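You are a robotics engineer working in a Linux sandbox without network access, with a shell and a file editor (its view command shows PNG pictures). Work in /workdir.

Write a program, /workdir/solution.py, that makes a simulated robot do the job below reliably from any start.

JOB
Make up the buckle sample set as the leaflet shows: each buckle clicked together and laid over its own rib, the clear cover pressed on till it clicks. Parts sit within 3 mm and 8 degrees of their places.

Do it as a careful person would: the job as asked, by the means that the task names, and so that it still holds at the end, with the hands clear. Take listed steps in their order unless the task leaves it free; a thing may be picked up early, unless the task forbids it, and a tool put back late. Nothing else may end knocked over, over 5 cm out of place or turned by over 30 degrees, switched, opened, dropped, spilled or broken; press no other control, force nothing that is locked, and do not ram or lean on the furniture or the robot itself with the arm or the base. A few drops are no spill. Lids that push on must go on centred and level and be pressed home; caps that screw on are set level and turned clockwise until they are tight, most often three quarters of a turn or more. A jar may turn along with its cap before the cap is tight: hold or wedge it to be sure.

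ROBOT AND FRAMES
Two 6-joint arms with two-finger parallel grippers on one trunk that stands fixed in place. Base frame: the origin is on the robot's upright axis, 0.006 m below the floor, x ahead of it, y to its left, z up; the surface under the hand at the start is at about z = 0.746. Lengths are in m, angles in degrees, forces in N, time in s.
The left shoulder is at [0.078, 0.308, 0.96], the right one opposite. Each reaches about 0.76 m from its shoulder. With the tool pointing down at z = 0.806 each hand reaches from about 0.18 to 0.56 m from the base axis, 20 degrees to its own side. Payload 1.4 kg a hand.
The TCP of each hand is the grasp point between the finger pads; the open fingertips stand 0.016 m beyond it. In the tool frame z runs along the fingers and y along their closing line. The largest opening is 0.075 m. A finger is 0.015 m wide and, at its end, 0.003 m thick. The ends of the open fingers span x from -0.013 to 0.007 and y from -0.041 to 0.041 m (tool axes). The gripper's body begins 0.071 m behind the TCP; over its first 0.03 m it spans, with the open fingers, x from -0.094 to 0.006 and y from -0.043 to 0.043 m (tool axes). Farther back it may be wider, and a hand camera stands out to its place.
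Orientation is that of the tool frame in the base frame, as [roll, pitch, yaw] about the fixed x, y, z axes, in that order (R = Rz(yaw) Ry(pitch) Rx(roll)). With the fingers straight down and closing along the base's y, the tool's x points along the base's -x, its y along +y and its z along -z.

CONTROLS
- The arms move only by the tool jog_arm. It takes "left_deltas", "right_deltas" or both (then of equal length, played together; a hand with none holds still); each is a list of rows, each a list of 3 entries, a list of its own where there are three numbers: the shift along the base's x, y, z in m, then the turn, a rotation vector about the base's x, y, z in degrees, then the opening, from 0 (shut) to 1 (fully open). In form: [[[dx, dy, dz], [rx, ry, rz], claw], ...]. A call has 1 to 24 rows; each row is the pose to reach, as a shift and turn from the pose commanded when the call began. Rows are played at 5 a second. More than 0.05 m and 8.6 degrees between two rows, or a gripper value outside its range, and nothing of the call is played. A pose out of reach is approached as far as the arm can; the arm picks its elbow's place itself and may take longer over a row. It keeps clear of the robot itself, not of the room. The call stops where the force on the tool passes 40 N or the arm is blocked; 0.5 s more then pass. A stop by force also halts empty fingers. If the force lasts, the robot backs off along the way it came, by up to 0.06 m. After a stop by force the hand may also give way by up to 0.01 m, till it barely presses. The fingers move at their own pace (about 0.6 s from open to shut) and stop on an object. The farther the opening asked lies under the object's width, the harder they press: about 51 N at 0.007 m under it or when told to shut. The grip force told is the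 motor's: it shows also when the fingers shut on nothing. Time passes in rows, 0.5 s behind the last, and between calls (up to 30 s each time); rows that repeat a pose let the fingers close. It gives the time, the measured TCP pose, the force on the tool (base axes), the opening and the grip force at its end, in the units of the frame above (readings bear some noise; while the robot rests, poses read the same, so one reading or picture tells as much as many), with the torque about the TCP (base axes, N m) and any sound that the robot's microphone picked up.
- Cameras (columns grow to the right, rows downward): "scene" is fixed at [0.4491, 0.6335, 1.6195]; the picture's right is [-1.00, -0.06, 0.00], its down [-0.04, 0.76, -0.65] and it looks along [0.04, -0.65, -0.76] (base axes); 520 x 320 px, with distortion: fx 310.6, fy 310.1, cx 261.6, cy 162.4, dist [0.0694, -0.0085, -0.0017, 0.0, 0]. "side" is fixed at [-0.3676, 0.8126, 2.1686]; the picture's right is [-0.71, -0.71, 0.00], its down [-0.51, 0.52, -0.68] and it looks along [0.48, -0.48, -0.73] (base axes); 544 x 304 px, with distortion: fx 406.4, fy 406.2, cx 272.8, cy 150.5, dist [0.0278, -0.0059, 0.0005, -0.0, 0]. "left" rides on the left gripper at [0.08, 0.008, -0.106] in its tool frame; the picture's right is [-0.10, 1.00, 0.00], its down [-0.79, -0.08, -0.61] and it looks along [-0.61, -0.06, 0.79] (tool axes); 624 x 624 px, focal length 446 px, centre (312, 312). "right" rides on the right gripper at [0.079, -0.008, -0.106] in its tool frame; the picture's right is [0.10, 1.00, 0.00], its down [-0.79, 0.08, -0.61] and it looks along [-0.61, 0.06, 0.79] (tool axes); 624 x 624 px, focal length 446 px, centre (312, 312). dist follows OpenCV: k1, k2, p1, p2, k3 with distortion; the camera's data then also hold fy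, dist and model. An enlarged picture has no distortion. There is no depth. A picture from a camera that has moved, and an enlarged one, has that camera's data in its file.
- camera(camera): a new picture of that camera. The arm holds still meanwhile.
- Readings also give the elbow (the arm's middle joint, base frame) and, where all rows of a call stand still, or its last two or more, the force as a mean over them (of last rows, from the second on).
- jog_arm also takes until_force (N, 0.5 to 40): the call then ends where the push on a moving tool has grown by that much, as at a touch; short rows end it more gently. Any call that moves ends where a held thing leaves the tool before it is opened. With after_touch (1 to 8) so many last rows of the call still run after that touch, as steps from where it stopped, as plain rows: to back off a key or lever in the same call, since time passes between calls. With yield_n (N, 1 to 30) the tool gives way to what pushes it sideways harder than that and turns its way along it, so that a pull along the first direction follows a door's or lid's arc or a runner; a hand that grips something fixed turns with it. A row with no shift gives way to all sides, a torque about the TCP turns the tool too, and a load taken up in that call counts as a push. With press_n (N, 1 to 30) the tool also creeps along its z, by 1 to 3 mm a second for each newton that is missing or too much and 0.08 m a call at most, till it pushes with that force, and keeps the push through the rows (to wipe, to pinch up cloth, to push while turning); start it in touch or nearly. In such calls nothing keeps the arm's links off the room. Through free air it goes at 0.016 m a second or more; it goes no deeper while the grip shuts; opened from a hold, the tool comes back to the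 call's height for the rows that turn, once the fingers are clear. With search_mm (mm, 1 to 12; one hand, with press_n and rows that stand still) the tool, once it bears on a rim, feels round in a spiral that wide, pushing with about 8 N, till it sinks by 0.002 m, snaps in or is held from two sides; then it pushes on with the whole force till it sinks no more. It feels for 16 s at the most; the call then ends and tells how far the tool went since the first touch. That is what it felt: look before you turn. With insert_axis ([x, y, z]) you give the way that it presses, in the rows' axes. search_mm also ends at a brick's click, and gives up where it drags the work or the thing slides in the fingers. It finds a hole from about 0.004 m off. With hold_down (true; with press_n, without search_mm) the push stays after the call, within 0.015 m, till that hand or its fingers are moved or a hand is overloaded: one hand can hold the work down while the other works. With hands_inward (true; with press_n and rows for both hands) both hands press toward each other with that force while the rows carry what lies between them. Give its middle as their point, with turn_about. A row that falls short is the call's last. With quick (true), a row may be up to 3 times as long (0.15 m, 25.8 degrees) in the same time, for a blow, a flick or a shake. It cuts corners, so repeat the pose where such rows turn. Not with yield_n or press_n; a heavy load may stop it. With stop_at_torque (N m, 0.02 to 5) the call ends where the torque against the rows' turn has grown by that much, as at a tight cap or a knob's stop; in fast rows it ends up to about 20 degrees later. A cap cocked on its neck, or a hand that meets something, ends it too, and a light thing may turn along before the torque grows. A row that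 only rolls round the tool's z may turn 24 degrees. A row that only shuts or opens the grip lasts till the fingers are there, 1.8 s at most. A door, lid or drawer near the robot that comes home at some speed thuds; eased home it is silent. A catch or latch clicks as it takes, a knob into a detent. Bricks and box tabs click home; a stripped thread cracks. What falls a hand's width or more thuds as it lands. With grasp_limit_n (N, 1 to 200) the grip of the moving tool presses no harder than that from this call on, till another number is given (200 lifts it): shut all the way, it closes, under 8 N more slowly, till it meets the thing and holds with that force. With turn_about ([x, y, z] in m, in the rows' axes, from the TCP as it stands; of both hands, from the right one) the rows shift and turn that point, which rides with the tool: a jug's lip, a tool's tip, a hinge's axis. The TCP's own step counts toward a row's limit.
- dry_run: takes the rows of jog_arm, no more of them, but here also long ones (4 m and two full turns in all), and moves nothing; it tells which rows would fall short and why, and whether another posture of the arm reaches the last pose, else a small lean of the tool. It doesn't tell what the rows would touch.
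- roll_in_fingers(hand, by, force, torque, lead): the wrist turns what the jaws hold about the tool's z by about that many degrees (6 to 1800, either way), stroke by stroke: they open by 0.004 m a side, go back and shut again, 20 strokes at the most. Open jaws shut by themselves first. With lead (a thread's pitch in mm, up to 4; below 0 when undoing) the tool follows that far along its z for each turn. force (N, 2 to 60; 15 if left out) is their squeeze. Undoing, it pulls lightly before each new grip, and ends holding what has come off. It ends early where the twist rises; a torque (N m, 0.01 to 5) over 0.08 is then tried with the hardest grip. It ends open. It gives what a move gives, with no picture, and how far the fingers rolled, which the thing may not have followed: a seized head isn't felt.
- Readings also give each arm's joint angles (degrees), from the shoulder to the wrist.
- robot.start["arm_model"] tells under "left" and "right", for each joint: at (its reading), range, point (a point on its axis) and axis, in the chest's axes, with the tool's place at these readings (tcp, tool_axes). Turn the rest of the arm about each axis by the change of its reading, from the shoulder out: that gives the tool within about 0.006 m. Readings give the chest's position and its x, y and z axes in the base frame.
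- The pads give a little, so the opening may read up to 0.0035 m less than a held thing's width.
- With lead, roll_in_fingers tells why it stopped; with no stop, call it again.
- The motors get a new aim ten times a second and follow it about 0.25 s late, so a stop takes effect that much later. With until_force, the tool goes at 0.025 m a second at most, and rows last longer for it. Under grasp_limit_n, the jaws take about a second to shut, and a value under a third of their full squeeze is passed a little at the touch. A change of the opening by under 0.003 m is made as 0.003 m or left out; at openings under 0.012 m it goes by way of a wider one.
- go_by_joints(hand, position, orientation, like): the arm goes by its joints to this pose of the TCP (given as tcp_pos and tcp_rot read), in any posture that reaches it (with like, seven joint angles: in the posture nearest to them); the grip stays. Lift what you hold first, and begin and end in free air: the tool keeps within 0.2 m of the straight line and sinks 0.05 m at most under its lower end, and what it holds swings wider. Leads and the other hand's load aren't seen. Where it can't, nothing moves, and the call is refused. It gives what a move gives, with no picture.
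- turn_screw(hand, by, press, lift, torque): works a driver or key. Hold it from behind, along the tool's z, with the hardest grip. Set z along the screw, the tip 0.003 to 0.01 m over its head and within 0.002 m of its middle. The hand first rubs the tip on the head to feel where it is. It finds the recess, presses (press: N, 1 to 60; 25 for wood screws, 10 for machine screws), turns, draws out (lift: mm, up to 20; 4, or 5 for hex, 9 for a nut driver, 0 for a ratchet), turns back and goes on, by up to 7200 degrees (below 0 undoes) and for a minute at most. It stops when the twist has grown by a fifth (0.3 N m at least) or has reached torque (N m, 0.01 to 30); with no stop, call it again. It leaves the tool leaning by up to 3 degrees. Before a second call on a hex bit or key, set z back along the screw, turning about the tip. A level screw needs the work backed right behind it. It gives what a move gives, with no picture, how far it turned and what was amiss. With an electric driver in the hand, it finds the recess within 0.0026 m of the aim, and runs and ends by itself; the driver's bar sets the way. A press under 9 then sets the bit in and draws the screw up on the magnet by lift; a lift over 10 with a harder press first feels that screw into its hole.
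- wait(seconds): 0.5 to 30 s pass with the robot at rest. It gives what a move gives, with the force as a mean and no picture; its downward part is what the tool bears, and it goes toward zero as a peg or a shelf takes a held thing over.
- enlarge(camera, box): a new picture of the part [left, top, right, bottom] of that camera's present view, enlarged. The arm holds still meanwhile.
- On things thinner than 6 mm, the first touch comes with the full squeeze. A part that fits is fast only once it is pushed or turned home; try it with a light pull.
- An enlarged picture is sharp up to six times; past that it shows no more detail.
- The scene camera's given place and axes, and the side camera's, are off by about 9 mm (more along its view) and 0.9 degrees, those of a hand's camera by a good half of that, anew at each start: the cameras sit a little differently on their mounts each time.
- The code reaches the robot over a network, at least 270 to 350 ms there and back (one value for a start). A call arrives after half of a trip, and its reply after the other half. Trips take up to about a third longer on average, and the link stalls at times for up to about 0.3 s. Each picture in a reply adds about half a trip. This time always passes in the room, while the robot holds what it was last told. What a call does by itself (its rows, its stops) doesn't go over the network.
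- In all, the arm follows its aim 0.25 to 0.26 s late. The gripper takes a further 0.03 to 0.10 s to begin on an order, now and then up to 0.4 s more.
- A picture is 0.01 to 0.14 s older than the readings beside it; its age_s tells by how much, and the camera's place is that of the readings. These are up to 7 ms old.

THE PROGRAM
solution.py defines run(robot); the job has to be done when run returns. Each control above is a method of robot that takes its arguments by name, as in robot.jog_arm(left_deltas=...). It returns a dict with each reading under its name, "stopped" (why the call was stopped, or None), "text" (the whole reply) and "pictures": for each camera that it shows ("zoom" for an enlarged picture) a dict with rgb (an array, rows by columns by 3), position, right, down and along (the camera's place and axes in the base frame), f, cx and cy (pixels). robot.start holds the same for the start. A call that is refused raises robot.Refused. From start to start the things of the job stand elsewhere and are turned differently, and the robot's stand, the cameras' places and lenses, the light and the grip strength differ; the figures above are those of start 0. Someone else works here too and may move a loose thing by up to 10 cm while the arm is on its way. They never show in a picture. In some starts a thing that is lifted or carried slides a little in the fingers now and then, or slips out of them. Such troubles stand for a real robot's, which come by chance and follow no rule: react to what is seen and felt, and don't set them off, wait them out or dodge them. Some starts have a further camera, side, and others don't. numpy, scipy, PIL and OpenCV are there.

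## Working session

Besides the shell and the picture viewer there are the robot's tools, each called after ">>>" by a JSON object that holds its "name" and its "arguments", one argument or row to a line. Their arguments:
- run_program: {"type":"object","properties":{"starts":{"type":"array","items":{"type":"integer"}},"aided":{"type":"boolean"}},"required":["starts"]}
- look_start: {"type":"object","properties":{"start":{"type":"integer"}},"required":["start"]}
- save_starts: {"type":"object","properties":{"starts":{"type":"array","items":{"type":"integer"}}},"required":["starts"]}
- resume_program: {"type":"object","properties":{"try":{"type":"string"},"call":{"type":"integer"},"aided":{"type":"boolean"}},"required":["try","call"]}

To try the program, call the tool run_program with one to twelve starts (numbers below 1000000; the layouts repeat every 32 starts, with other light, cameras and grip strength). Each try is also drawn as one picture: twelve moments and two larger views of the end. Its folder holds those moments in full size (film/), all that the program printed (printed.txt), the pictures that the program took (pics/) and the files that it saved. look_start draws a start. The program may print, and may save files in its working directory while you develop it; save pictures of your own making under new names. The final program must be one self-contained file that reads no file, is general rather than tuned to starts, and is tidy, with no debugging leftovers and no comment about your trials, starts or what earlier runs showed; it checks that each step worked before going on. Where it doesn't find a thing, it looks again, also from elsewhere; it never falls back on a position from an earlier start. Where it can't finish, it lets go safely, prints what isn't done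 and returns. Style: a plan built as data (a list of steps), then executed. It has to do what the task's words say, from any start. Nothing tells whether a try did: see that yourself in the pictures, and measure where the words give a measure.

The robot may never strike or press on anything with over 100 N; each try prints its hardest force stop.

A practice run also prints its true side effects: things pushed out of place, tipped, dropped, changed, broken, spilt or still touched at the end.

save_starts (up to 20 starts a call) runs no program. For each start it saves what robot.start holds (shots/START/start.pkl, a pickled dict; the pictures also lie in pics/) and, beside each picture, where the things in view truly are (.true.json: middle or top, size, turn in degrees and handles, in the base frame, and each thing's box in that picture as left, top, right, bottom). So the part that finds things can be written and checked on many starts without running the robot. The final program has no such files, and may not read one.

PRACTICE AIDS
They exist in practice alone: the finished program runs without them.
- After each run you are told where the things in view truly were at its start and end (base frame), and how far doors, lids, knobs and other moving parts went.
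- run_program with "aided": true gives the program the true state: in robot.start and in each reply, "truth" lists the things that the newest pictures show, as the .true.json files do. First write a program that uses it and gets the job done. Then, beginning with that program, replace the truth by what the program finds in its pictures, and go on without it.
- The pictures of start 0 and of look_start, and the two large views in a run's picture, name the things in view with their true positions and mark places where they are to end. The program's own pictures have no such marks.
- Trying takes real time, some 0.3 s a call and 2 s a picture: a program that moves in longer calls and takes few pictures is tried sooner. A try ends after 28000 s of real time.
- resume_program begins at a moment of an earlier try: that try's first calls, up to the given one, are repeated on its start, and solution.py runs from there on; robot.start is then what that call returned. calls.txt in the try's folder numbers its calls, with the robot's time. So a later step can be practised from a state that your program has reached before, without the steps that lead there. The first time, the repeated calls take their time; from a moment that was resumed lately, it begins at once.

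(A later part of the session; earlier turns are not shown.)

```bash
cd /workdir && cat src/e_bench.py src/h_job.py
```

```text
# ---------------------------------------------------------------- the bench

PLATFORM = 175.0                                    # the hand keeps ahead of the robot's platform

# `approach` and `held` are the tool's pose on the thing before and after the fingers square it up.
Grasp = namedtuple("Grasp", "arm grip tilt opening approach held")


class Bench:
    """The table, the things on it, and the room that they leave to the arms."""

    def __init__(self, robot):
        self.arms = [Arm(robot, hand) for hand in SIDE]
        self.base = make_base()
        self.cover = make_cover(self.base)
        self.housings = {b: make_housing(b, self.base) for b in BUCKLES}
        self.tongues = {b: make_tongue(b, self.housings[b]) for b in BUCKLES}
        self.parts = [*self.housings.values(), *self.tongues.values()]
        self.things = [self.base, *self.parts, self.cover]
        self.site = make_base()                     # the place that is kept free for the base
        self.z = 744.0                              # the table's height, until it is measured
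        self.edges = np.zeros((0, 3))               # the table's outline

    def others(self, *things):
        """The things seen so far, except these and what rides on them."""
        return [t for t in self.things if t.place is not None and not any(map(t.rides, things))]

    def nearest_arm(self, spot):
        return min(self.arms, key=lambda arm: norm(spot - shoulder(arm.hand)))

    def load(self, arm):
        return next((t for t in self.things if t.carrier is arm), None)

    def seat(self, thing):
        """The pose in which a thing belongs on its host, the way round that is nearest."""
        X = thing.host.pose @ thing.seat
        turned = yaw_of(inv(X) @ thing.pose)
        return X @ rz(turned - wrap(turned, thing.period))

    def is_seated(self, thing):
        if thing.carrier is not self.base or not thing.found:
            return False
        return (np.abs(offset(self.seat(thing), thing.pose)) < (3.5, 3.5, 4, 6, 6, 8)).all()

    def headroom(self, points, things, margin):
        """How far these points lie over the table and over the things within `margin` of them."""
        tops = np.full(len(points), self.z)
        for thing in things:
            near = thing.distance(points) < margin
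            tops[near] = np.maximum(tops[near], thing.spot[2] + thing.high[2])
        return (points[:, 2] - tops).min()

    def on_table(self, thing, X):
        points = apply(X, thing.underside)
        return (points[:, :2] @ self.edges[:, :2].T + self.edges[:, 2] < -20).all()

    def in_the_way(self, thing, X, gap):
        """The things that would lie nearer than that to a thing at this pose."""
        points = apply(X, thing.underside)
        return [other for other in self.others(thing) if other.distance(points).min() < gap]

    def is_free(self, thing, X):
        return (self.on_table(thing, X) and not self.in_the_way(thing, X, 25)
                and not (self.site.found and self.site.distance(apply(X, thing.underside)).min() < 35))

    def admits(self, arm, T, opening, things, spare=4):
        """Whether the arm reaches this pose with its hand clear of these things."""
        if leeway(arm.hand, T) < spare:
            return False
        aim = forward(arm.hand, arm.aim_for(inverse(arm.hand, T)))
        points, aimed = (apply(X, hand_points(opening)) for X in (T, aim))
        points[:, 2] = np.maximum(points[:, 2], self.z + 1)
        return (min(points[:, 0].min() + 10, aimed[:, 0].min()) > PLATFORM + spare
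                and self.headroom(points, things, 4) > 0)

    def grasps(self, thing, X, things, steepest=50):
        """The ways to take a thing that lies at X among these things, the more upright first."""
        found = []
        for skew, arm, grip in itertools.product((0, 12, -12, 24, -24), self.arms, thing.grips):
            if skew and len(found) > 2:
                break
            for tilt in range(0, steepest + 1, 2):
                G = hold(*grip[:3], grip.yaw + skew, tilt)
                spare = leeway(arm.hand, X @ G)
                for gap in (24, 12) * int(spare > 4):
                    opening = min(grip.width + gap + abs(skew) / 2, OPEN)
                    if self.admits(arm, X @ G, opening, things):
                        cost = tilt + abs(skew) / 2 + abs(grip.x) / 10 + 4 * arm.parked
                        cost -= 0.6 * min(spare, 20) + gap / 2 + 8 * grip.fine
                        found.append((cost, Grasp(arm, grip, tilt, opening, G, hold(*grip[:4], tilt))))
                        break
        return [grasp for _, grasp in sorted(found, key=lambda entry: entry[0])]

    def go(self, arm, goal):
        """Takes a hand to a pose over whatever lies on the way, with the other arm out of it."""
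        for other in self.arms:
            if other is not arm:
                self.park(other)
        self.cross(arm, goal)

    def cross(self, arm, goal):
        load = self.load(arm)
        points = hand_points(max(arm.opening, arm.width))
        if load:
            points = np.vstack([points, apply(load.place, load.underside)])
        things = self.others(load)
        arm.travel(goal, 18 + max(T[2, 3] - self.headroom(apply(T, points), things, 25)
                                  for T in [arm.pose] + arm.route(goal)))

    def park(self, arm):
        if not arm.parked:
            self.cross(arm, shift(*shoulder(arm.hand)) @ rz(35 * SIDE[arm.hand]) @ shift(245, 0, -60) @ DOWN)
            arm.parked = True

    def withdraw(self):
        for arm in self.arms:
            self.park(arm)
# ---------------------------------------------------------------- the job

class Job:
    """The steps that make up the set, and the checks that tell whether they are done."""

    def __init__(self, robot):
        self.bench = Bench(robot)
        self.eyes = Eyes(robot, self.bench)
        self.hands = Hands(self.bench, self.eyes)
        self.upset, self.inspected, self.clicked = False, False, set()

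    def across(self, X, y, z, arms=None):
        """The arm and the pose that best close the fingers along a buckle at X, round its y."""
        choices = [(arm, hold(0, y, z, yaw, 7)) for arm in arms or self.bench.arms for yaw in (0, 180)]
        return max(choices, key=lambda c: min(leeway(c[0].hand, X @ c[1]), 20) - 10 * c[0].parked)

    def suits(self, X, spare):
        """Whether the arms can do all their work on a base at X, with that much to spare.

        The right hand has to come down on the tongues' seats from the side, clear of the housings.
        """
        bench = self.bench
        left, right = bench.arms
        for b in BUCKLES:
            housing, tongue = (X @ b.seat @ hold(0, y, 3, 90, 0) for y in (b.slot_y, -b.prongs - 16))
            ahead = np.degrees(np.arcsin(unit((tongue[:3, 3] - shoulder("right"))[:2]) @ X[:2, 1]))
            if not (bench.admits(left, housing, OPEN, [], spare) and ahead < 16 - spare
                    and bench.admits(right, tongue, OPEN, [], spare)):
                return False
        return bench.on_table(bench.base, X)

    def base_is_ready(self):
        bench, base = self.bench, self.bench.base
        return (any(map(bench.is_seated, bench.housings.values()))
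                or self.suits(base.pose, 8) and not bench.in_the_way(base, base.pose, 15))

    def draw_base(self):
        """Clears a place where both arms can work on the base, and sets it down there."""
        bench, base = self.bench, self.bench.base
        steps = itertools.product(range(-40, 121, 10), range(-200, 201, 10), range(-30, 31, 5))
        poses = (shift(365 + x, y, bench.z) @ rz(yaw - 130) for x, y, yaw in sorted(steps, key=norm))
        goal = min(itertools.islice((X for X in poses if self.suits(X, 14)), 60),
                   key=lambda X: len(bench.in_the_way(base, X, 25)), default=None)
        if goal is None:
            raise Trouble("there is no room to work in")
        bench.site.put(goal)
        for thing in bench.in_the_way(base, goal, 25):
            self.hands.move_aside(thing)
        bench.site.found = False
        if not bench.in_the_way(base, goal, 20):
            arm = self.hands.fetch(base, goal)
            self.hands.set_down(base, goal)
            self.eyes.locate(arm, base)

    def watch(self, arm):
        view = arm.look()
        self.eyes.check_base(view)
        self.eyes.check_load(view, arm)

    def lay(self, thing, lip, gate, hover, within):
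        """Lowers a thing into its seat, and tells which arm holds it there.

        Coming down from `hover`, it has to be in line at the height `gate`, or it stays on the `lip`.
        """
        bench, host = self.bench, thing.host
        arm = self.hands.fetch(thing, bench.seat(thing))
        seat = max((thing.seat @ rz(yaw) for yaw in range(0, 360, thing.period)),
                   key=lambda X: leeway(arm.hand, host.pose @ X @ inv(thing.place)))

        def at(height):
            return host.pose @ seat @ shift(z=height)

        bench.go(arm, arm.over(at(gate) @ inv(thing.place), hover - gate + 3))
        error = np.eye(4)
        for _ in range(4):
            for _ in range(5):
                self.watch(arm)
                if arm.inch(error @ at(gate), thing.place, within, hover - gate):
                    break
            for depth in (1, 3, 5):
                arm.dip(at(-depth), thing.place)
                self.watch(arm)
                height = apply(inv(at(0)) @ thing.pose, thing.underside)[:, 2].min()
                if not 1.2 < height < lip - 3:
                    break
            error = self.depth_error(arm, at(0 if height < lip - 3 else lip))
            if height < lip - 3 and (np.abs(offset(error @ at(0), thing.pose)[:2]) < 2.2).all():
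                return arm
            arm.dip(at(hover + 2), thing.place)
        raise Trouble(f"the {thing.name} does not go into its seat")

    def depth_error(self, arm, rest):
        """How far off the camera sees the thing in a hand, given that it rests at this height."""
        thing = self.bench.load(arm)
        point = apply(thing.pose, [0, thing.grips[0].y, 0])
        sight = point - (arm.pose @ arm.mount)[:3, 3]
        return shift(*sight / sight[2] * np.clip(apply(inv(rest), point)[2], -1.2, 1.2))

    def leave(self, arm, thing):
        self.hands.let_go(thing)
        self.eyes.locate(arm, thing)

    def lay_housing(self, b):
        housing, lip = self.bench.housings[b], b.rib_height
        self.leave(self.lay(housing, lip, lip, lip + 7, (0.5, 0.5, 1, 1.2, 1.2, 0.8)), housing)

    def lay_tongue(self, b):
        """Sets a tongue before its housing and, by the first joint alone, swings its tips in."""
        tongue = self.bench.tongues[b]
        arm = self.lay(tongue, b.height - 2.5, 0, b.height + 4, (0.8, 1.2, 1, 1, 0.8, 1.2))

        def depth():
            return offset(tongue.host.pose, tongue.pose)[1] + b.prongs

        for goal in (12, 12, -7):
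            swing = (goal - depth()) / jacobian(arm.hand, arm.joints, tongue.place)[1, 0]
            arm.follow(np.linspace(arm.joints, arm.joints + swing * SWIVEL, 8)[1:])
            self.watch(arm)
            if depth() > 4:
                return self.leave(arm, tongue)
        raise Trouble(f"the {tongue.name} does not enter its housing")

    def gap(self, b):
        """How far a tongue still has to slide into its housing; endless if it is not lined up."""
        tongue = self.bench.tongues[b]
        if b in self.clicked:
            return 0
        if tongue.carrier is not self.bench.base or not tongue.found:
            return np.inf
        x, y, z, *angles = offset(self.bench.housings[b].pose, tongue.pose @ shift(y=b.prongs))
        slack = 2.5 if y > 4 else 1                 # once inside, the housing guides it
        lined_up = -6 < y < b.prongs + 5 and max(abs(x) / 2.5, abs(z) / 3, norm(angles) / 9) < slack
        return b.prongs - y if lined_up else np.inf

    def push_tongue(self, b):
        """Slides a tongue into its housing with the back of a finger, by opening the hand."""
        bench, tongue = self.bench, self.bench.tongues[b]
        arm, G = self.across(level(tongue.pose), -b.FRAME - 9, 4.5)
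        arm.opening = OPEN
        bench.go(arm, arm.over(level(tongue.pose) @ shift(y=45) @ G, 35))
        self.eyes.locate(arm, tongue.host, tongue)
        if self.gap(b) == np.inf:
            raise Trouble(f"the {tongue.name} is not lined up")
        stroke = min(self.gap(b) + 2, OPEN / 2)
        arm.opening = 0
        arm.slide(arm.over(level(tongue.pose) @ G, 22))
        arm.land(level(tongue.pose) @ G, 20)
        arm.grip(2 * stroke, rows=12)
        tongue.put(tongue.pose @ shift(y=stroke - 4), bench.base)
        self.hover_to_click(b)

    def hover_to_click(self, b):
        bench, housing, tongue = self.bench, self.bench.housings[b], self.bench.tongues[b]
        arm, G = self.across(level(housing.pose), (b.length - 10) / 2, b.height - 6)
        arm.opening = OPEN
        bench.go(arm, arm.over(level(housing.pose) @ shift(y=-8) @ G, 30))
        self.eyes.locate(arm, housing, tongue)
        return arm

    def click(self, b):
        """Squeezes a buckle shut, one finger in the tongue's window and one behind the housing."""
        arm, housing = self.hover_to_click(b), self.bench.housings[b]
        if self.gap(b) > 9:
            raise Trouble(f"the {b.colour} tongue is not far enough in")
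        near, far = -self.gap(b) - 11.5, b.length + 5
        T = level(housing.pose) @ self.across(level(housing.pose), (near + far) / 2, b.height - 5, [arm])[1]
        arm.opening = min(far - near, OPEN)
        arm.slide(arm.over(T, 14))
        arm.land(T, 12, touch=True)
        arm.clicked = False
        arm.grip(0)
        arm.grip(arm.width + 10)
        arm.slide(arm.over(arm.pose, 25), 8)
        if not arm.clicked:
            raise Trouble(f"the {b.colour} buckle did not click")
        self.clicked.add(b)
        self.bench.tongues[b].put(housing.pose @ shift(y=-0.5), housing)

    def inspect(self):
        """Sees how the buckles lie on their ribs, from where the cover will be set on."""
        bench, cover = self.bench, self.bench.cover
        if cover.carrier:
            self.hands.move_aside(cover)
            return
        arm = bench.arms[1]
        arm.opening = OPEN
        bench.go(arm, arm.over(level(bench.base.pose) @ hold(0, 20, KNOB, 90, 0), 40))
        self.eyes.locate(arm, *bench.housings.values())
        self.inspected = all(map(bench.is_seated, bench.housings.values()))

    def press_cover(self):
        """Lowers the cover round the deck and presses it down, harder each time, till it clicks."""
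        cover = self.bench.cover
        lip = DECK - cover.seat[2, 3]
        arm = self.lay(cover, lip, lip, 29, (0.9, 0.6, 1, 1.2, 0.8, 0.4))
        arm.clicked = False
        for force in (14, 21, 26, 30, 30):
            if not arm.clicked:
                arm.press(force)
        arm.press(1)
        if not arm.clicked:
            raise Trouble("the cover did not click")
        self.clicked.add(cover)
        self.hands.let_go(cover)

    def recover(self):
        """After a mishap, lays down whatever a hand still holds and lifts the hands clear."""
        bench = self.bench
        for arm in bench.arms:
            thing = bench.load(arm)
            if thing:
                arm.grip(0)
            if thing and arm.width > 2.5:
                self.hands.put_aside(thing)
            elif not arm.parked:
                if thing:
                    thing.put(thing.at((*thing.spot[:2], bench.z), yaw_of(thing.pose)))
                    thing.found = False
                arm.grip(arm.width + 12)
                arm.slide(shift(z=30) @ arm.pose)
        self.upset = self.inspected = False


Step = namedtuple("Step", "title action is_done")
MOST_STEPS, MOST_FAILURES = 150, 6


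def make_plan(job):
    bench, eyes = job.bench, job.eyes
    plan = [
        Step("let go safely", job.recover, lambda: not job.upset),
        Step("find the base", partial(eyes.survey, [bench.base]), lambda: bench.base.found),
        Step("calibrate the arms", eyes.calibrate, lambda: eyes.calibrated),
        Step("map the table", eyes.map_table, lambda: len(bench.edges) > 0),
        Step("find the parts", partial(eyes.survey, bench.things), lambda: all(t.found for t in bench.things)),
        Step("draw the base near", job.draw_base, job.base_is_ready)]
    for b in BUCKLES:
        plan.append(Step(f"lay the {b.colour} housing over its rib", partial(job.lay_housing, b),
                         partial(bench.is_seated, bench.housings[b])))
    for b in BUCKLES:
        plan += [
            Step(f"line up the {b.colour} tongue", partial(job.lay_tongue, b), lambda b=b: job.gap(b) < np.inf),
            Step(f"push the {b.colour} tongue in", partial(job.push_tongue, b), lambda b=b: job.gap(b) < 9),
            Step(f"click the {b.colour} buckle shut", partial(job.click, b), lambda b=b: b in job.clicked)]
    return plan + [
        Step("check the buckles", job.inspect, lambda: job.inspected or bench.cover in job.clicked),
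        Step("press the cover on", job.press_cover, lambda: bench.cover in job.clicked),
        Step("take the hands away", bench.withdraw, lambda: all(arm.parked for arm in bench.arms))]


def execute(plan, job, errors):
    """Carries out the first step that is not done, over and over, till none is left or one keeps failing."""
    failures = Counter()
    for _ in range(MOST_STEPS):
        step = next((step for step in plan if not step.is_done()), None)
        if step is None or failures[step.title] >= MOST_FAILURES:
            return
        try:
            step.action()
        except errors as trouble:
            print(f"{step.title}: {trouble}")
            job.upset = True
        failures[step.title] += not step.is_done()


def run(robot):
    job, errors = Job(robot), (Trouble, robot.Refused)
    plan = make_plan(job)
    execute(plan, job, errors)
    execute([plan[0], plan[-1]], job, errors)
    undone = [step.title for step in plan if not step.is_done()]
    print("Not done: " + "; ".join(undone) if undone else "The set is made up.")
```

```bash
cd /workdir && cat src/f_eyes.py src/d_arm.py
```

```text
# ---------------------------------------------------------------- looking

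GOOD = 0.6                                          # the least score of a fit that is believed
VIEWPOINTS = [(-90, 10, 0), (-30, -5, 20), (30, 30, -20), (90, 10, 0),  # roll, tilt, lean
              (60, 0, 10), (0, 20, -10), (-60, 20, -15)]


def best(fits):
    return max(fits, key=lambda fit: fit.merit * fit.score)


def refit(view, shape, X, spread, screens, starts=((0, 0),)):
    """The best fit of a shape that lies near to the pose X."""
    return best(Fit(view, shape, X @ shift(*start), spread, (5, 3, 2, 1, 1), screens, X) for start in starts)


def viewpoint(arm, spot, distance, roll=0, tilt=0, lean=0):
    """A pose from which the hand's camera shows the spot, tilted further where reach needs it."""
    back = shift(*-arm.mount[:3, 3] - distance * unit(np.array([-0.4, 0, 0.92])))
    for tilted in range(tilt, 60, 5):
        T = heading(arm.hand, spot) @ ry(-tilted) @ rx(lean) @ rz(roll) @ DOWN @ back
        if leeway(arm.hand, T) > 5:
            break
    return T


class Eyes:
    """Keeps the bench's picture of where things are up to date."""

    def __init__(self, robot, bench):
        self.robot, self.bench, self.calibrated = robot, bench, False
        self.stand_off = 240                        # grows, so that no calibration repeats another
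        self.cameras = {name: camera_pose(picture) for name, picture in robot.start["pictures"].items()
                        if name not in SIDE}

    def screens(self, thing):
        """What may hide this thing's edges or show behind them: parts in hand or on the base, and the ribs."""
        base = self.bench.base
        screens = [(t.shape.solids, t.pose) for t in self.bench.parts
                   if t is not thing and t.found and t.carrier]
        return screens + [(base.shape.solids[2:], base.pose)] * (thing is not base)

    def room_view(self, name, point=None, radius=None):
        return take_view(self.robot, name, self.cameras[name], point, radius)

    def lookouts(self, lost):
        """One way after another to look at the table: the room's cameras, then the hands'."""
        bench = self.bench
        bench.withdraw()
        for name in sorted(self.cameras):
            yield partial(self.room_view, name)
        places = [(bench.nearest_arm(t.spot), t.spot, 260, roll) for t in lost for roll in (-50, 50)]
        for reach, way, arm in itertools.product((480, 620, 340), (0, -35, 25), bench.arms):
            places.append((arm, shoulder(arm.hand) + reach * rz(way * SIDE[arm.hand])[:3, 0], 340, 0))
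        for arm, spot, distance, roll in places:
            T = viewpoint(arm, np.r_[spot[:2], bench.z], distance, roll)
            if bench.admits(arm, T, OPEN, []):
                arm.opening = OPEN
                bench.go(arm, T)
                yield arm.look

    def survey(self, things):
        """Looks round till all these things are found."""
        for look in self.lookouts([t for t in things if not t.found and t.place is not None]):
            self.spot(look, look(), things)
            if all(thing.found for thing in things):
                return
        raise Trouble("not to be seen: " + ", ".join(t.name for t in things if not t.found))

    def spot(self, look, view, things):
        """Tries the shapes of missing things wherever a view shows their colour."""
        bench = self.bench
        charts = {height: Chart(view, bench.z + height) for height in (9, KNOB - 5)}
        for colour in dict.fromkeys(t.colour for t in things):
            for spot in charts[KNOB - 5 if colour == "blue" else 9].spots(colour, 6):
                missing = [t for t in things if t.colour == colour and not t.found]
                if not missing:
                    break
                spot = self.footing_of(view, spot)
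                zoom = look(spot, missing[0].radius + 50)
                fits = {t: self.search(zoom, t, spot) for t in bench.things if t.colour == colour}
                spots = {t: apply(fit.pose, t.middle) for t, fit in fits.items()}
                for thing in missing:
                    rivals = [fits[t].score for t in fits if norm(spots[t] - spots[thing]) < 20]
                    if fits[thing].score >= max(GOOD, *rivals):
                        self.settle(thing, fits[thing].pose)

    def footing_of(self, view, spot):
        """What a thing stands on that seems to be at this spot over the table: the table or the deck."""
        base, sight = self.bench.base, spot - view.eye
        foot = np.r_[spot[:2], self.bench.z]
        on_deck = foot + sight / sight[2] * DECK
        return on_deck if base.found and base.distance(on_deck) < -5 else foot

    def search(self, view, thing, spot, yaws=None):
        """The best fit near a spot; where a thing was lost, it may also lie propped on others."""
        base = self.bench.base
        near = partial(search, view, thing, spot, screens=self.screens(thing), yaws=yaws)
        height = 4 if self.calibrated or view.eye[2] > self.bench.z + 500 else 20
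        fit = near(48 if thing is base else 22, (30, 30, height, 3, 3, 10))
        lost = thing is not base and thing.place is not None and not thing.found
        if lost and fit.score < 0.85 and norm(spot - thing.spot) < 150:
            fit = best([fit] + [near(30, (30, 30, 10, 12, 12, 10), guise=guise) for guise in thing.fallen])
        return fit

    def rested(self, view, thing, X):
        """The pose refined for a thing that lies flat on the deck, if it does."""
        base = self.bench.base
        deck = base.pose @ shift(z=DECK)
        local = inv(deck) @ X
        if slope_of(local) > 6 or abs(local[2, 3]) > 4 or base.distance(X[:3, 3]) > 0:
            return X
        return Fit(view, thing.shape, X, (10, 10, 0.1, 0.1, 0.1, 10), (1.5, 1, 1), self.screens(thing),
                   deck @ level(shift(z=-local[2, 3]) @ local)).pose

    def settle(self, thing, X):
        """Notes where a thing lies, and whether on the base."""
        base = self.bench.base
        on_base = thing is not base and base.distance(apply(X, thing.underside)).min() < -4
        thing.put(X, base if on_base else None)

    def fit_base(self, view):
        """The base in a view of a hand that is not calibrated yet."""
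        base = self.bench.base
        fits = [self.search(view, base, base.spot, yaw_of(base.pose) + np.arange(-12, 13, 3))]
        if fits[0].score < 0.65:
            spots = Chart(view, self.bench.z + 9).spots("white", 2)
            fits += [self.search(view, base, spot - (0, 0, 9)) for spot in spots]
        return best(fits + [Fit(view, base.shape, best(fits).pose @ rz(yaw) @ shift(x, y),
                                (30, 30, 20, 5, 5, 10), (12, 8, 5, 3, 2, 1, 1))
                            for yaw, x, y in itertools.product((0, 180), (-18, 0, 18), (-7, 0, 7))])

    def calibrate(self):
        """Finds the joints' true angles, and the base, from four views of it with each hand."""
        bench, base, sightings, counts = self.bench, self.bench.base, [], Counter()
        base.found, self.stand_off = False, self.stand_off + 10
        for arm, angles in itertools.product(bench.arms, VIEWPOINTS):
            T = viewpoint(arm, base.spot, self.stand_off, *angles)
            if counts[arm] == 4 or not bench.admits(arm, T, OPEN, []):
                continue
            bench.go(arm, T)
            view = arm.look()
            arm.fit_mount(view)
            fit = self.fit_base(view)
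            if fit.score > 0.8 and fit.count > 200:
                sightings.append((arm, arm.reading, inv(view.camera) @ fit.pose))
                counts[arm] += 1
                biases, base.place, misfit = solve_biases(sightings, fit.pose)
                if misfit > 6:
                    raise Trouble("the views of the base do not agree")
                bench.z = base.spot[2]
                for each in bench.arms:
                    each.bias = biases[each.hand]
        if min(counts[arm] for arm in bench.arms) < 3:
            raise Trouble("too few views show the base")
        base.found = self.calibrated = True

    def map_table(self):
        """Corrects the aim of the room's cameras by the base, and finds the table's outline."""
        bench, base, points = self.bench, self.bench.base, []
        bench.withdraw()
        for name, camera in self.cameras.items():
            fit = search(self.room_view(name, base.spot, 190), base, base.spot, 72, (30, 30, 4, 1, 1, 5),
                         yaws=yaw_of(base.pose) + np.arange(-3, 4))
            if fit.score > 0.5:
                rays = [[unit(X[:3, 3] - camera[:3, 3])] for X in (base.pose, fit.pose)]
                camera[:3, :3] = Rotation.from_rotvec(np.cross(rays[1][0], rays[0][0])).as_matrix() @ camera[:3, :3]
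            points.append(Chart(self.room_view(name), bench.z).table(base.spot))
        points.append(apply(base.pose, 1.5 * base.underside)[:, :2])
        bench.edges = ConvexHull(np.vstack(points)).equations

    def landmarks(self):
        """The base's edges or, under the cover, whose walls mimic them, the parts that lie on it."""
        bench, base = self.bench, self.bench.base
        laid = {t: inv(base.pose) @ t.pose for t in bench.parts if t.found and t.rides(base)}

        def but(thing):
            return [(t.shape.solids, X) for t, X in laid.items() if t is not thing]

        if bench.cover.carrier and len(laid) > 3:
            ribs = base.shape.solids[2:], np.eye(4)
            return Group([(t.shape, X, [ribs, *but(t)]) for t, X in laid.items()])
        ribs = [(rib_shape(b), np.eye(4), but(t)) for b, t in bench.housings.items() if bench.is_seated(t)]
        return Group([(base.shape, np.eye(4), but(base)), *ribs], base.shape.hue)

    def check_base(self, view):
        bench, base, cover = self.bench, self.bench.base, self.bench.cover
        shape, screens = self.landmarks(), [(t.shape.solids, t.pose) for t in map(bench.load, bench.arms) if t]
        X, spread = level(base.pose), (15, 15, 12, 0.8, 0.8, 4)
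        X[2, 3] = np.clip(X[2, 3], bench.z - 3, bench.z + 3)
        fit = refit(view, shape, X, spread, screens, itertools.product((0, -6, 6), repeat=2))
        if fit.score < (0.5 if cover.carrier else 0.7):
            fit = best([fit, search(view, base, X[:3, 3], 24, spread, self.screens(base),
                                    yaw_of(X) + np.arange(-12, 13, 3))])
        base.found = fit.score > 0.5 and abs(fit.pose[2, 3] - bench.z) < 8
        if not base.found:
            raise Trouble("the base is not where it was")
        base.put(fit.pose)

    def check_load(self, view, arm):
        """Sees how the thing in a hand sits between the fingers, where it may have slid."""
        thing = self.bench.load(arm)
        fit_from = partial(Fit, view, thing.shape, screens=self.screens(thing))
        fit = fit_from(thing.pose, (2, 2, 2, 1, 1, 1), (1.5, 1, 1))
        if fit.score < 0.9:
            pads = inv(thing.place) @ shift(z=TIP - 5)
            slid = [thing.pose @ pads @ shift(x, 0, z) @ ry(pitch) @ inv(pads)
                    for x, z, pitch in itertools.product((-4, 0, 4), (-2, 3), (-12, 0, 12))]
            other = best(fit_from(X, (6, 8, 8, 8, 8, 4), (3, 2, 1, 1)) for X in slid)
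            fit = other if other.score > fit.score + 0.1 else fit
        if fit.score < 0.5:
            raise Trouble(f"the {thing.name} is not held as it was")
        thing.put(fit.pose, arm)

    def locate(self, arm, *things):
        """Finds things that should be lying under the hand."""
        base, view = self.bench.base, arm.look()
        if things[0].rides(base):
            self.check_base(view)
        for thing in (thing for thing in things if thing is not base):
            thing.found = False
            fit = refit(view, thing.shape, footing(thing.pose), (15, 15, 8, 1.5, 1.5, 10), self.screens(thing))
            for yaws in (yaw_of(thing.pose) + np.arange(-16, 17, 4), None):
                if fit.score < 0.8:
                    fit = best([fit, self.search(view, thing, thing.spot, yaws)])
            if fit.score > (0.4 if norm(offset(thing.pose, fit.pose)) < 6 else GOOD):
                self.settle(thing, self.rested(view, thing, fit.pose))
            else:
                self.spot(arm.look, view, [thing])
            if not thing.found:
                raise Trouble(f"the {thing.name} is not where it was")


def solve_biases(sightings, guess):
    """The joint biases and the base's pose that fit all sightings, and the worst one's misfit."""
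    def unpack(p):
        return {"left": p[:6], "right": p[6:12]}, shift(*p[12:15]) @ rz(p[15])

    def seen(sighting, bias):
        arm, q, in_camera = sighting
        return forward(arm.hand, q + bias) @ arm.mount @ in_camera

    def misses(p):
        biases, X = unpack(p)
        return np.array([w @ offset(X, seen(s, biases[s[0].hand])) for w, s in zip(weights, sightings)])

    weights = []
    for sighting in sightings:
        play = np.array([offset(seen(sighting, 0), seen(sighting, d)) for d in 0.2 * np.eye(6)])
        weights.append(inv(np.linalg.cholesky(play.T @ play + np.diag([.3, .3, .5, .3, .3, .15]) ** 2)))
    p = least_squares(lambda p: np.r_[misses(p).ravel(), p[:12] / 2],
                      np.r_[np.zeros(12), guess[:3, 3], yaw_of(guess)], loss="soft_l1").x
    return *unpack(p), np.abs(misses(p)).max()
# ---------------------------------------------------------------- one arm

OPEN = 75.0
FRICTION = np.array([0.47, 1.8, 0.85, 1.2, 0.87, 1.0])      # how far each joint trails its aim
BREAKAWAY = np.array([1.0, 2.4, 1.3, 1.5, 1.2, 1.4])        # how far the aim leads before it stirs
SCATTER = np.array([0.1, 0.3, 0.15, 0.1, 0.08, 0.1])        # how much a tap's step varies
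LEAN = np.array([0.4, 0.0, 0.0, 0.6, 0.5, 0.55])            # takes up the gears' play on one side
SAG = np.array([0.0, 0.4, 0.1, 0.0, 0.0, 0.0])
SWIVEL, SHOULDER, ELBOW = np.eye(6)[:3]


class Trouble(Exception):
    """A step did not go as planned."""


class Arm:
    """Moves one arm by its joints and takes pictures with its camera.

    The joints stick, so a fine move has two parts: short taps bring the tool onto the arc along
    which the shoulder alone lowers it to its goal, and then only the shoulder moves.
    """

    def __init__(self, robot, hand):
        self.robot, self.hand = robot, hand
        self.bias = np.zeros(6)                     # true minus read joint angles
        self.shortfall = 0.4                        # how far the shoulder stops short on its way down
        self.opening, self.adrift, self.parked, self.clicked = OPEN, True, False, False
        self.note(robot.start)
        self.aim, self.threshold = self.reading, np.tile(1.25 * BREAKAWAY, (2, 1))
        view = View(robot.start["pictures"][hand])
        self.given_mount = inv(self.pose) @ view.camera
        self.mount, self.mount_score = self.given_mount, 0.5
        self.fit_mount(view)

    def note(self, reply):
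        self.reply = reply
        angles, sign = reply[self.hand + "_joint angles"], -SIDE[self.hand]
        q = np.array([sign * angles[0], angles[1], angles[3], angles[4],
                      sign * (90 - angles[5]), sign * angles[6]])
        J = jacobian(self.hand, q)[:3]              # the position is read finer than the angles
        rest = apply(inv(forward(self.hand, q)), 1000 * np.array(reply[self.hand + "_tcp_pos"]))
        self.reading = q + J.T @ np.linalg.solve(J @ J.T + 16 * np.eye(3), rest)
        self.width = 1000 * reply[self.hand + "_width"]
        self.force = np.array(reply[self.hand + "_contact_force"])
        self.clicked |= bool(re.search("heard.*(snap|click)", reply["text"]))

    @property
    def joints(self):
        return self.reading + self.bias

    @property
    def pose(self):
        return forward(self.hand, self.joints)

    def aim_for(self, q):
        return np.clip(q - self.bias - SAG, JOINT_MIN - 7 * ELBOW + 1, JOINT_MAX - 1)

    def jog(self, rows, **options):
        self.note(self.robot.jog_arm(**{self.hand + "_deltas": rows}, **options))

    def play(self, path, first_opening=None):
        """Aims at these joint angles in turn; from `first_opening`, the fingers move by degrees."""
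        aims = [self.aim]
        for q in path:
            aim = self.aim_for(q)
            step = offset(forward(self.hand, aims[-1]), forward(self.hand, aim))
            parts = int(max(norm(step[:3]) / 46, norm(step[3:]) / 8)) + 1
            aims += list(np.linspace(aims[-1], aim, parts + 1)[1:])
        openings = iter(np.linspace(first_opening or self.opening, self.opening, len(aims) - 1) / OPEN)
        for first in range(1, len(aims), 24):
            start, rows = forward(self.hand, self.aim), []
            for aim in aims[first:first + 24]:
                T = forward(self.hand, aim)
                rows.append([((T - start)[:3, 3] / 1000).tolist(),
                             untwist(T @ inv(start))[3:].tolist(), float(next(openings))])
            self.jog(rows)
            self.aim, self.parked = aim, False
            if self.reply["stopped"] or "out of reach" in self.reply["text"]:
                self.aim, self.adrift = self.reading, True
                break
        if self.reply["stopped"]:
            raise Trouble(self.reply["stopped"])

    def press(self, force):
        """Pushes along the fingers with this force, which stays on."""
        self.jog([[[0, 0, 0], [0, 0, 0], self.opening / OPEN]] * 18, press_n=force)
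        self.aim, self.adrift = self.reading, True

    def anchor(self):
        """In free air, gives the arm a known aim again after a stop or a press."""
        aim, T = self.reading, forward(self.hand, self.reading)
        angles = Rotation.from_matrix(T[:3, :3]).as_euler("xyz", degrees=True)
        self.note(self.robot.go_by_joints(
            hand=self.hand, position=(T[:3, 3] / 1000).tolist(), orientation=angles.tolist(),
            like=list(self.reply[self.hand + "_joint angles"])))
        self.aim, self.adrift = aim, False

    def follow(self, path):
        """Leads each joint's aim by its friction, so that the arm itself goes along this path."""
        aims, lead, turned = [], np.zeros(6), self.joints
        for q in path:
            moves = np.abs(q - turned) > 0.25
            lead, turned = np.where(moves, np.sign(q - turned), lead), np.where(moves, q, turned)
            aims.append(q + lead * FRICTION)
        self.play(aims + aims[-1:] * 2 + [path[-1] + LEAN] * 2)

    def line(self, start, goal, pace):
        step = offset(start, goal)
        shares = eased(max(norm(step[:3]) / pace, norm(step[3:]) / 5))
        return [inverse(self.hand, start @ twist(step * s)) for s in shares]

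    def slide(self, goal, pace=12):
        self.follow(self.line(self.pose, goal, pace))

    def route(self, goal):
        """Poses on a straight way to the goal that bends only to keep off the shoulder."""
        q0, q1 = self.joints, inverse(self.hand, goal)
        a, b = (T[:3, 3] - shoulder(self.hand) for T in (self.pose, goal))
        poses, nearest = [], min(norm(a[:2]), norm(b[:2]), 330)
        for s in eased(max(norm(b - a) / 36, np.abs(q1 - q0).max() / 7)):
            p = a + s * (b - a)
            p[:2] *= max(nearest / norm(p[:2]), 1)
            poses.append(pose(forward(self.hand, q0 + s * (q1 - q0))[:3, :3], p + shoulder(self.hand)))
        return poses

    def travel(self, goal, floor):
        """Goes up, over and down to the goal, crossing with the TCP no lower than `floor`."""
        def raised(T):
            return shift(z=max(floor - T[2, 3], 0)) @ T
        path = self.line(self.pose, raised(self.pose), 18) if self.pose[2, 3] < floor - 5 else []
        if self.adrift:
            ahead = shift(15 * (self.pose[0, 3] < 330)) @ raised(self.pose)
            self.follow(path + self.line(raised(self.pose), ahead, 18))
            self.anchor()
            path = []
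        path += [inverse(self.hand, raised(T)) for T in self.route(goal)]
        if goal[2, 3] < floor:
            path += self.line(raised(goal), goal, 18)
        self.follow(path)
        if (np.abs(self.reading - self.aim_for(path[-1])) > 2.5 * BREAKAWAY).any():
            self.adrift = True
            raise Trouble(f"the {self.hand} arm did not arrive")

    def over(self, goal, height):
        """The pose about that high on the shoulder's arc through the goal."""
        arm_length = norm((goal[:3, 3] - shoulder(self.hand))[:2]) - 20
        return forward(self.hand, inverse(self.hand, goal) - SHOULDER * np.degrees(height / arm_length))

    def dipped(self, goal, point):
        """The posture in which the shoulder alone has brought `point` to the goal's height."""
        q = self.joints
        for _ in range(2):
            z0, z1 = ((forward(self.hand, q + d * SHOULDER) @ point)[2, 3] for d in (0, 0.1))
            q[1] += 0.1 * (goal[2, 3] - z0) / (z1 - z0)
        return q

    def dip(self, goal, point):
        """Moves by the shoulder alone till `point` is at the goal's height or rests on something."""
        q = self.dipped(goal, point)
        q[1] += self.shortfall * (q[1] > self.joints[1])
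        self.follow(np.linspace(self.joints, q, int(2 * abs(q[1] - self.joints[1])) + 3)[1:])

    def tap(self, step):
        """Moves joints by small angles, each with one short pulse of its aim."""
        q, way, size = self.joints, np.sign(step), np.minimum(np.abs(step), 0.6)
        index = (way > 0).astype(int), np.arange(6)
        pulse = way * np.minimum(self.threshold[index] + 2 * size, 2.8 * BREAKAWAY)
        rest = q - 0.2 * LEAN
        path = [rest]
        for group in np.array([[0, 0, 1, 0, 1, 1], [1, 1, 0, 1, 0, 0]]):
            if (group * way).any():
                path += [rest + group * pulse, rest - 0.3 * group * way * BREAKAWAY, rest]
        self.play(path + [q + 0.5 * way * size + LEAN] * 2)
        went = (self.joints - q) * way
        change = np.clip(size - went + 0.1 * (went < 0.05), -0.25, 0.25) * np.abs(way)
        self.threshold[index] = np.clip(self.threshold[index] + change, 0.5 * BREAKAWAY, 2.5 * BREAKAWAY)

    def inch(self, goal, point, within, height):
        """Brings `point`, a pose in the tool's frame, onto the shoulder's arc through the goal.

        It stays about `height` over the goal. Tells whether it was `within` the limits already.
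        """
        for moves in range(12):
            q = self.dipped(goal, point)
            miss = offset(forward(self.hand, q) @ point, goal)
            too_high = (self.pose @ point)[2, 3] - goal[2, 3] - height
            if np.abs(miss / within).max() < 1 and too_high < 12:
                return moves == 0
            step = best_tap(jacobian(self.hand, q, point) / np.c_[list(within)], miss / within)
            if np.abs(step).max() > 1.4 and moves % 3 == 0:
                self.slide(self.over(goal @ inv(point), height + 3))
            elif too_high < -4 or too_high > 8:
                self.dip(shift(z=height + 1 + (moves if too_high < 0 else 0)) @ goal, point)
            else:
                self.tap(step)
        if np.abs(miss / within).max() > 3:
            raise Trouble(f"the {self.hand} hand does not come to its place")
        return False

    def land(self, goal, height, touch=False):
        """Brings the empty tool down to a pose from about that high over it, or till it may `touch`."""
        upright = shift(*goal[:3, 3])
        point = inv(goal) @ upright
        self.inch(upright, point, (2, 2, 1, 2.5, 2.5, 3), height)
        for _ in range(4):
            self.dip(upright, point)
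            if not touch:
                short = (self.dipped(upright, point) - self.joints)[1]
                self.shortfall = np.clip(self.shortfall + short / 2, 0, 0.9)
            if self.pose[2, 3] < goal[2, 3] + (4.5 if touch else 2):
                return

    def grip(self, opening, rows=0):
        """Moves the fingers, and eases off whatever the hand was pressing on."""
        self.opening = min(opening, OPEN)
        self.play([self.joints + LEAN] * (rows or 5), rows and self.width + 6)

    def fit_mount(self, view):
        """Finds where the camera truly sits on the hand, from the fingers in its view."""
        fit = Fit(view.bare(), finger_shape(self.width), view.camera @ inv(self.given_mount),
                  (6, 4, 6, 0.3, 0.3, 0.3), (12, 8, 5, 3, 2, 1, 1))
        if fit.score > self.mount_score:
            self.mount, self.mount_score = inv(fit.pose) @ view.camera, fit.score

    def look(self, point=None, radius=None):
        return take_view(self.robot, self.hand, self.pose @ self.mount, point, radius,
                         [(hand_solids(self.width), self.pose)])


def best_tap(J, miss):
    """The joint steps that make up most of a miss across the shoulder's arc with least scatter."""
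    across = np.eye(6) - np.outer(J[:, 1] / J[2, 1], np.eye(6)[2])
    choices = []
    for used in list(itertools.product((0, 1), (0,), *[(0, 1)] * 4))[1:]:
        A = across @ J * used
        step = np.linalg.solve(A.T @ A + 0.05 * np.eye(6), A.T @ across @ miss)
        rest = np.abs(across @ miss - A @ step)
        cost = rest @ rest + np.sum((A * SCATTER) ** 2) + 0.1 * sum(used)
        choices.append((cost + 30 * max(rest.max() - 0.8, 0), step))
    return min(choices, key=lambda choice: choice[0])[1]
```

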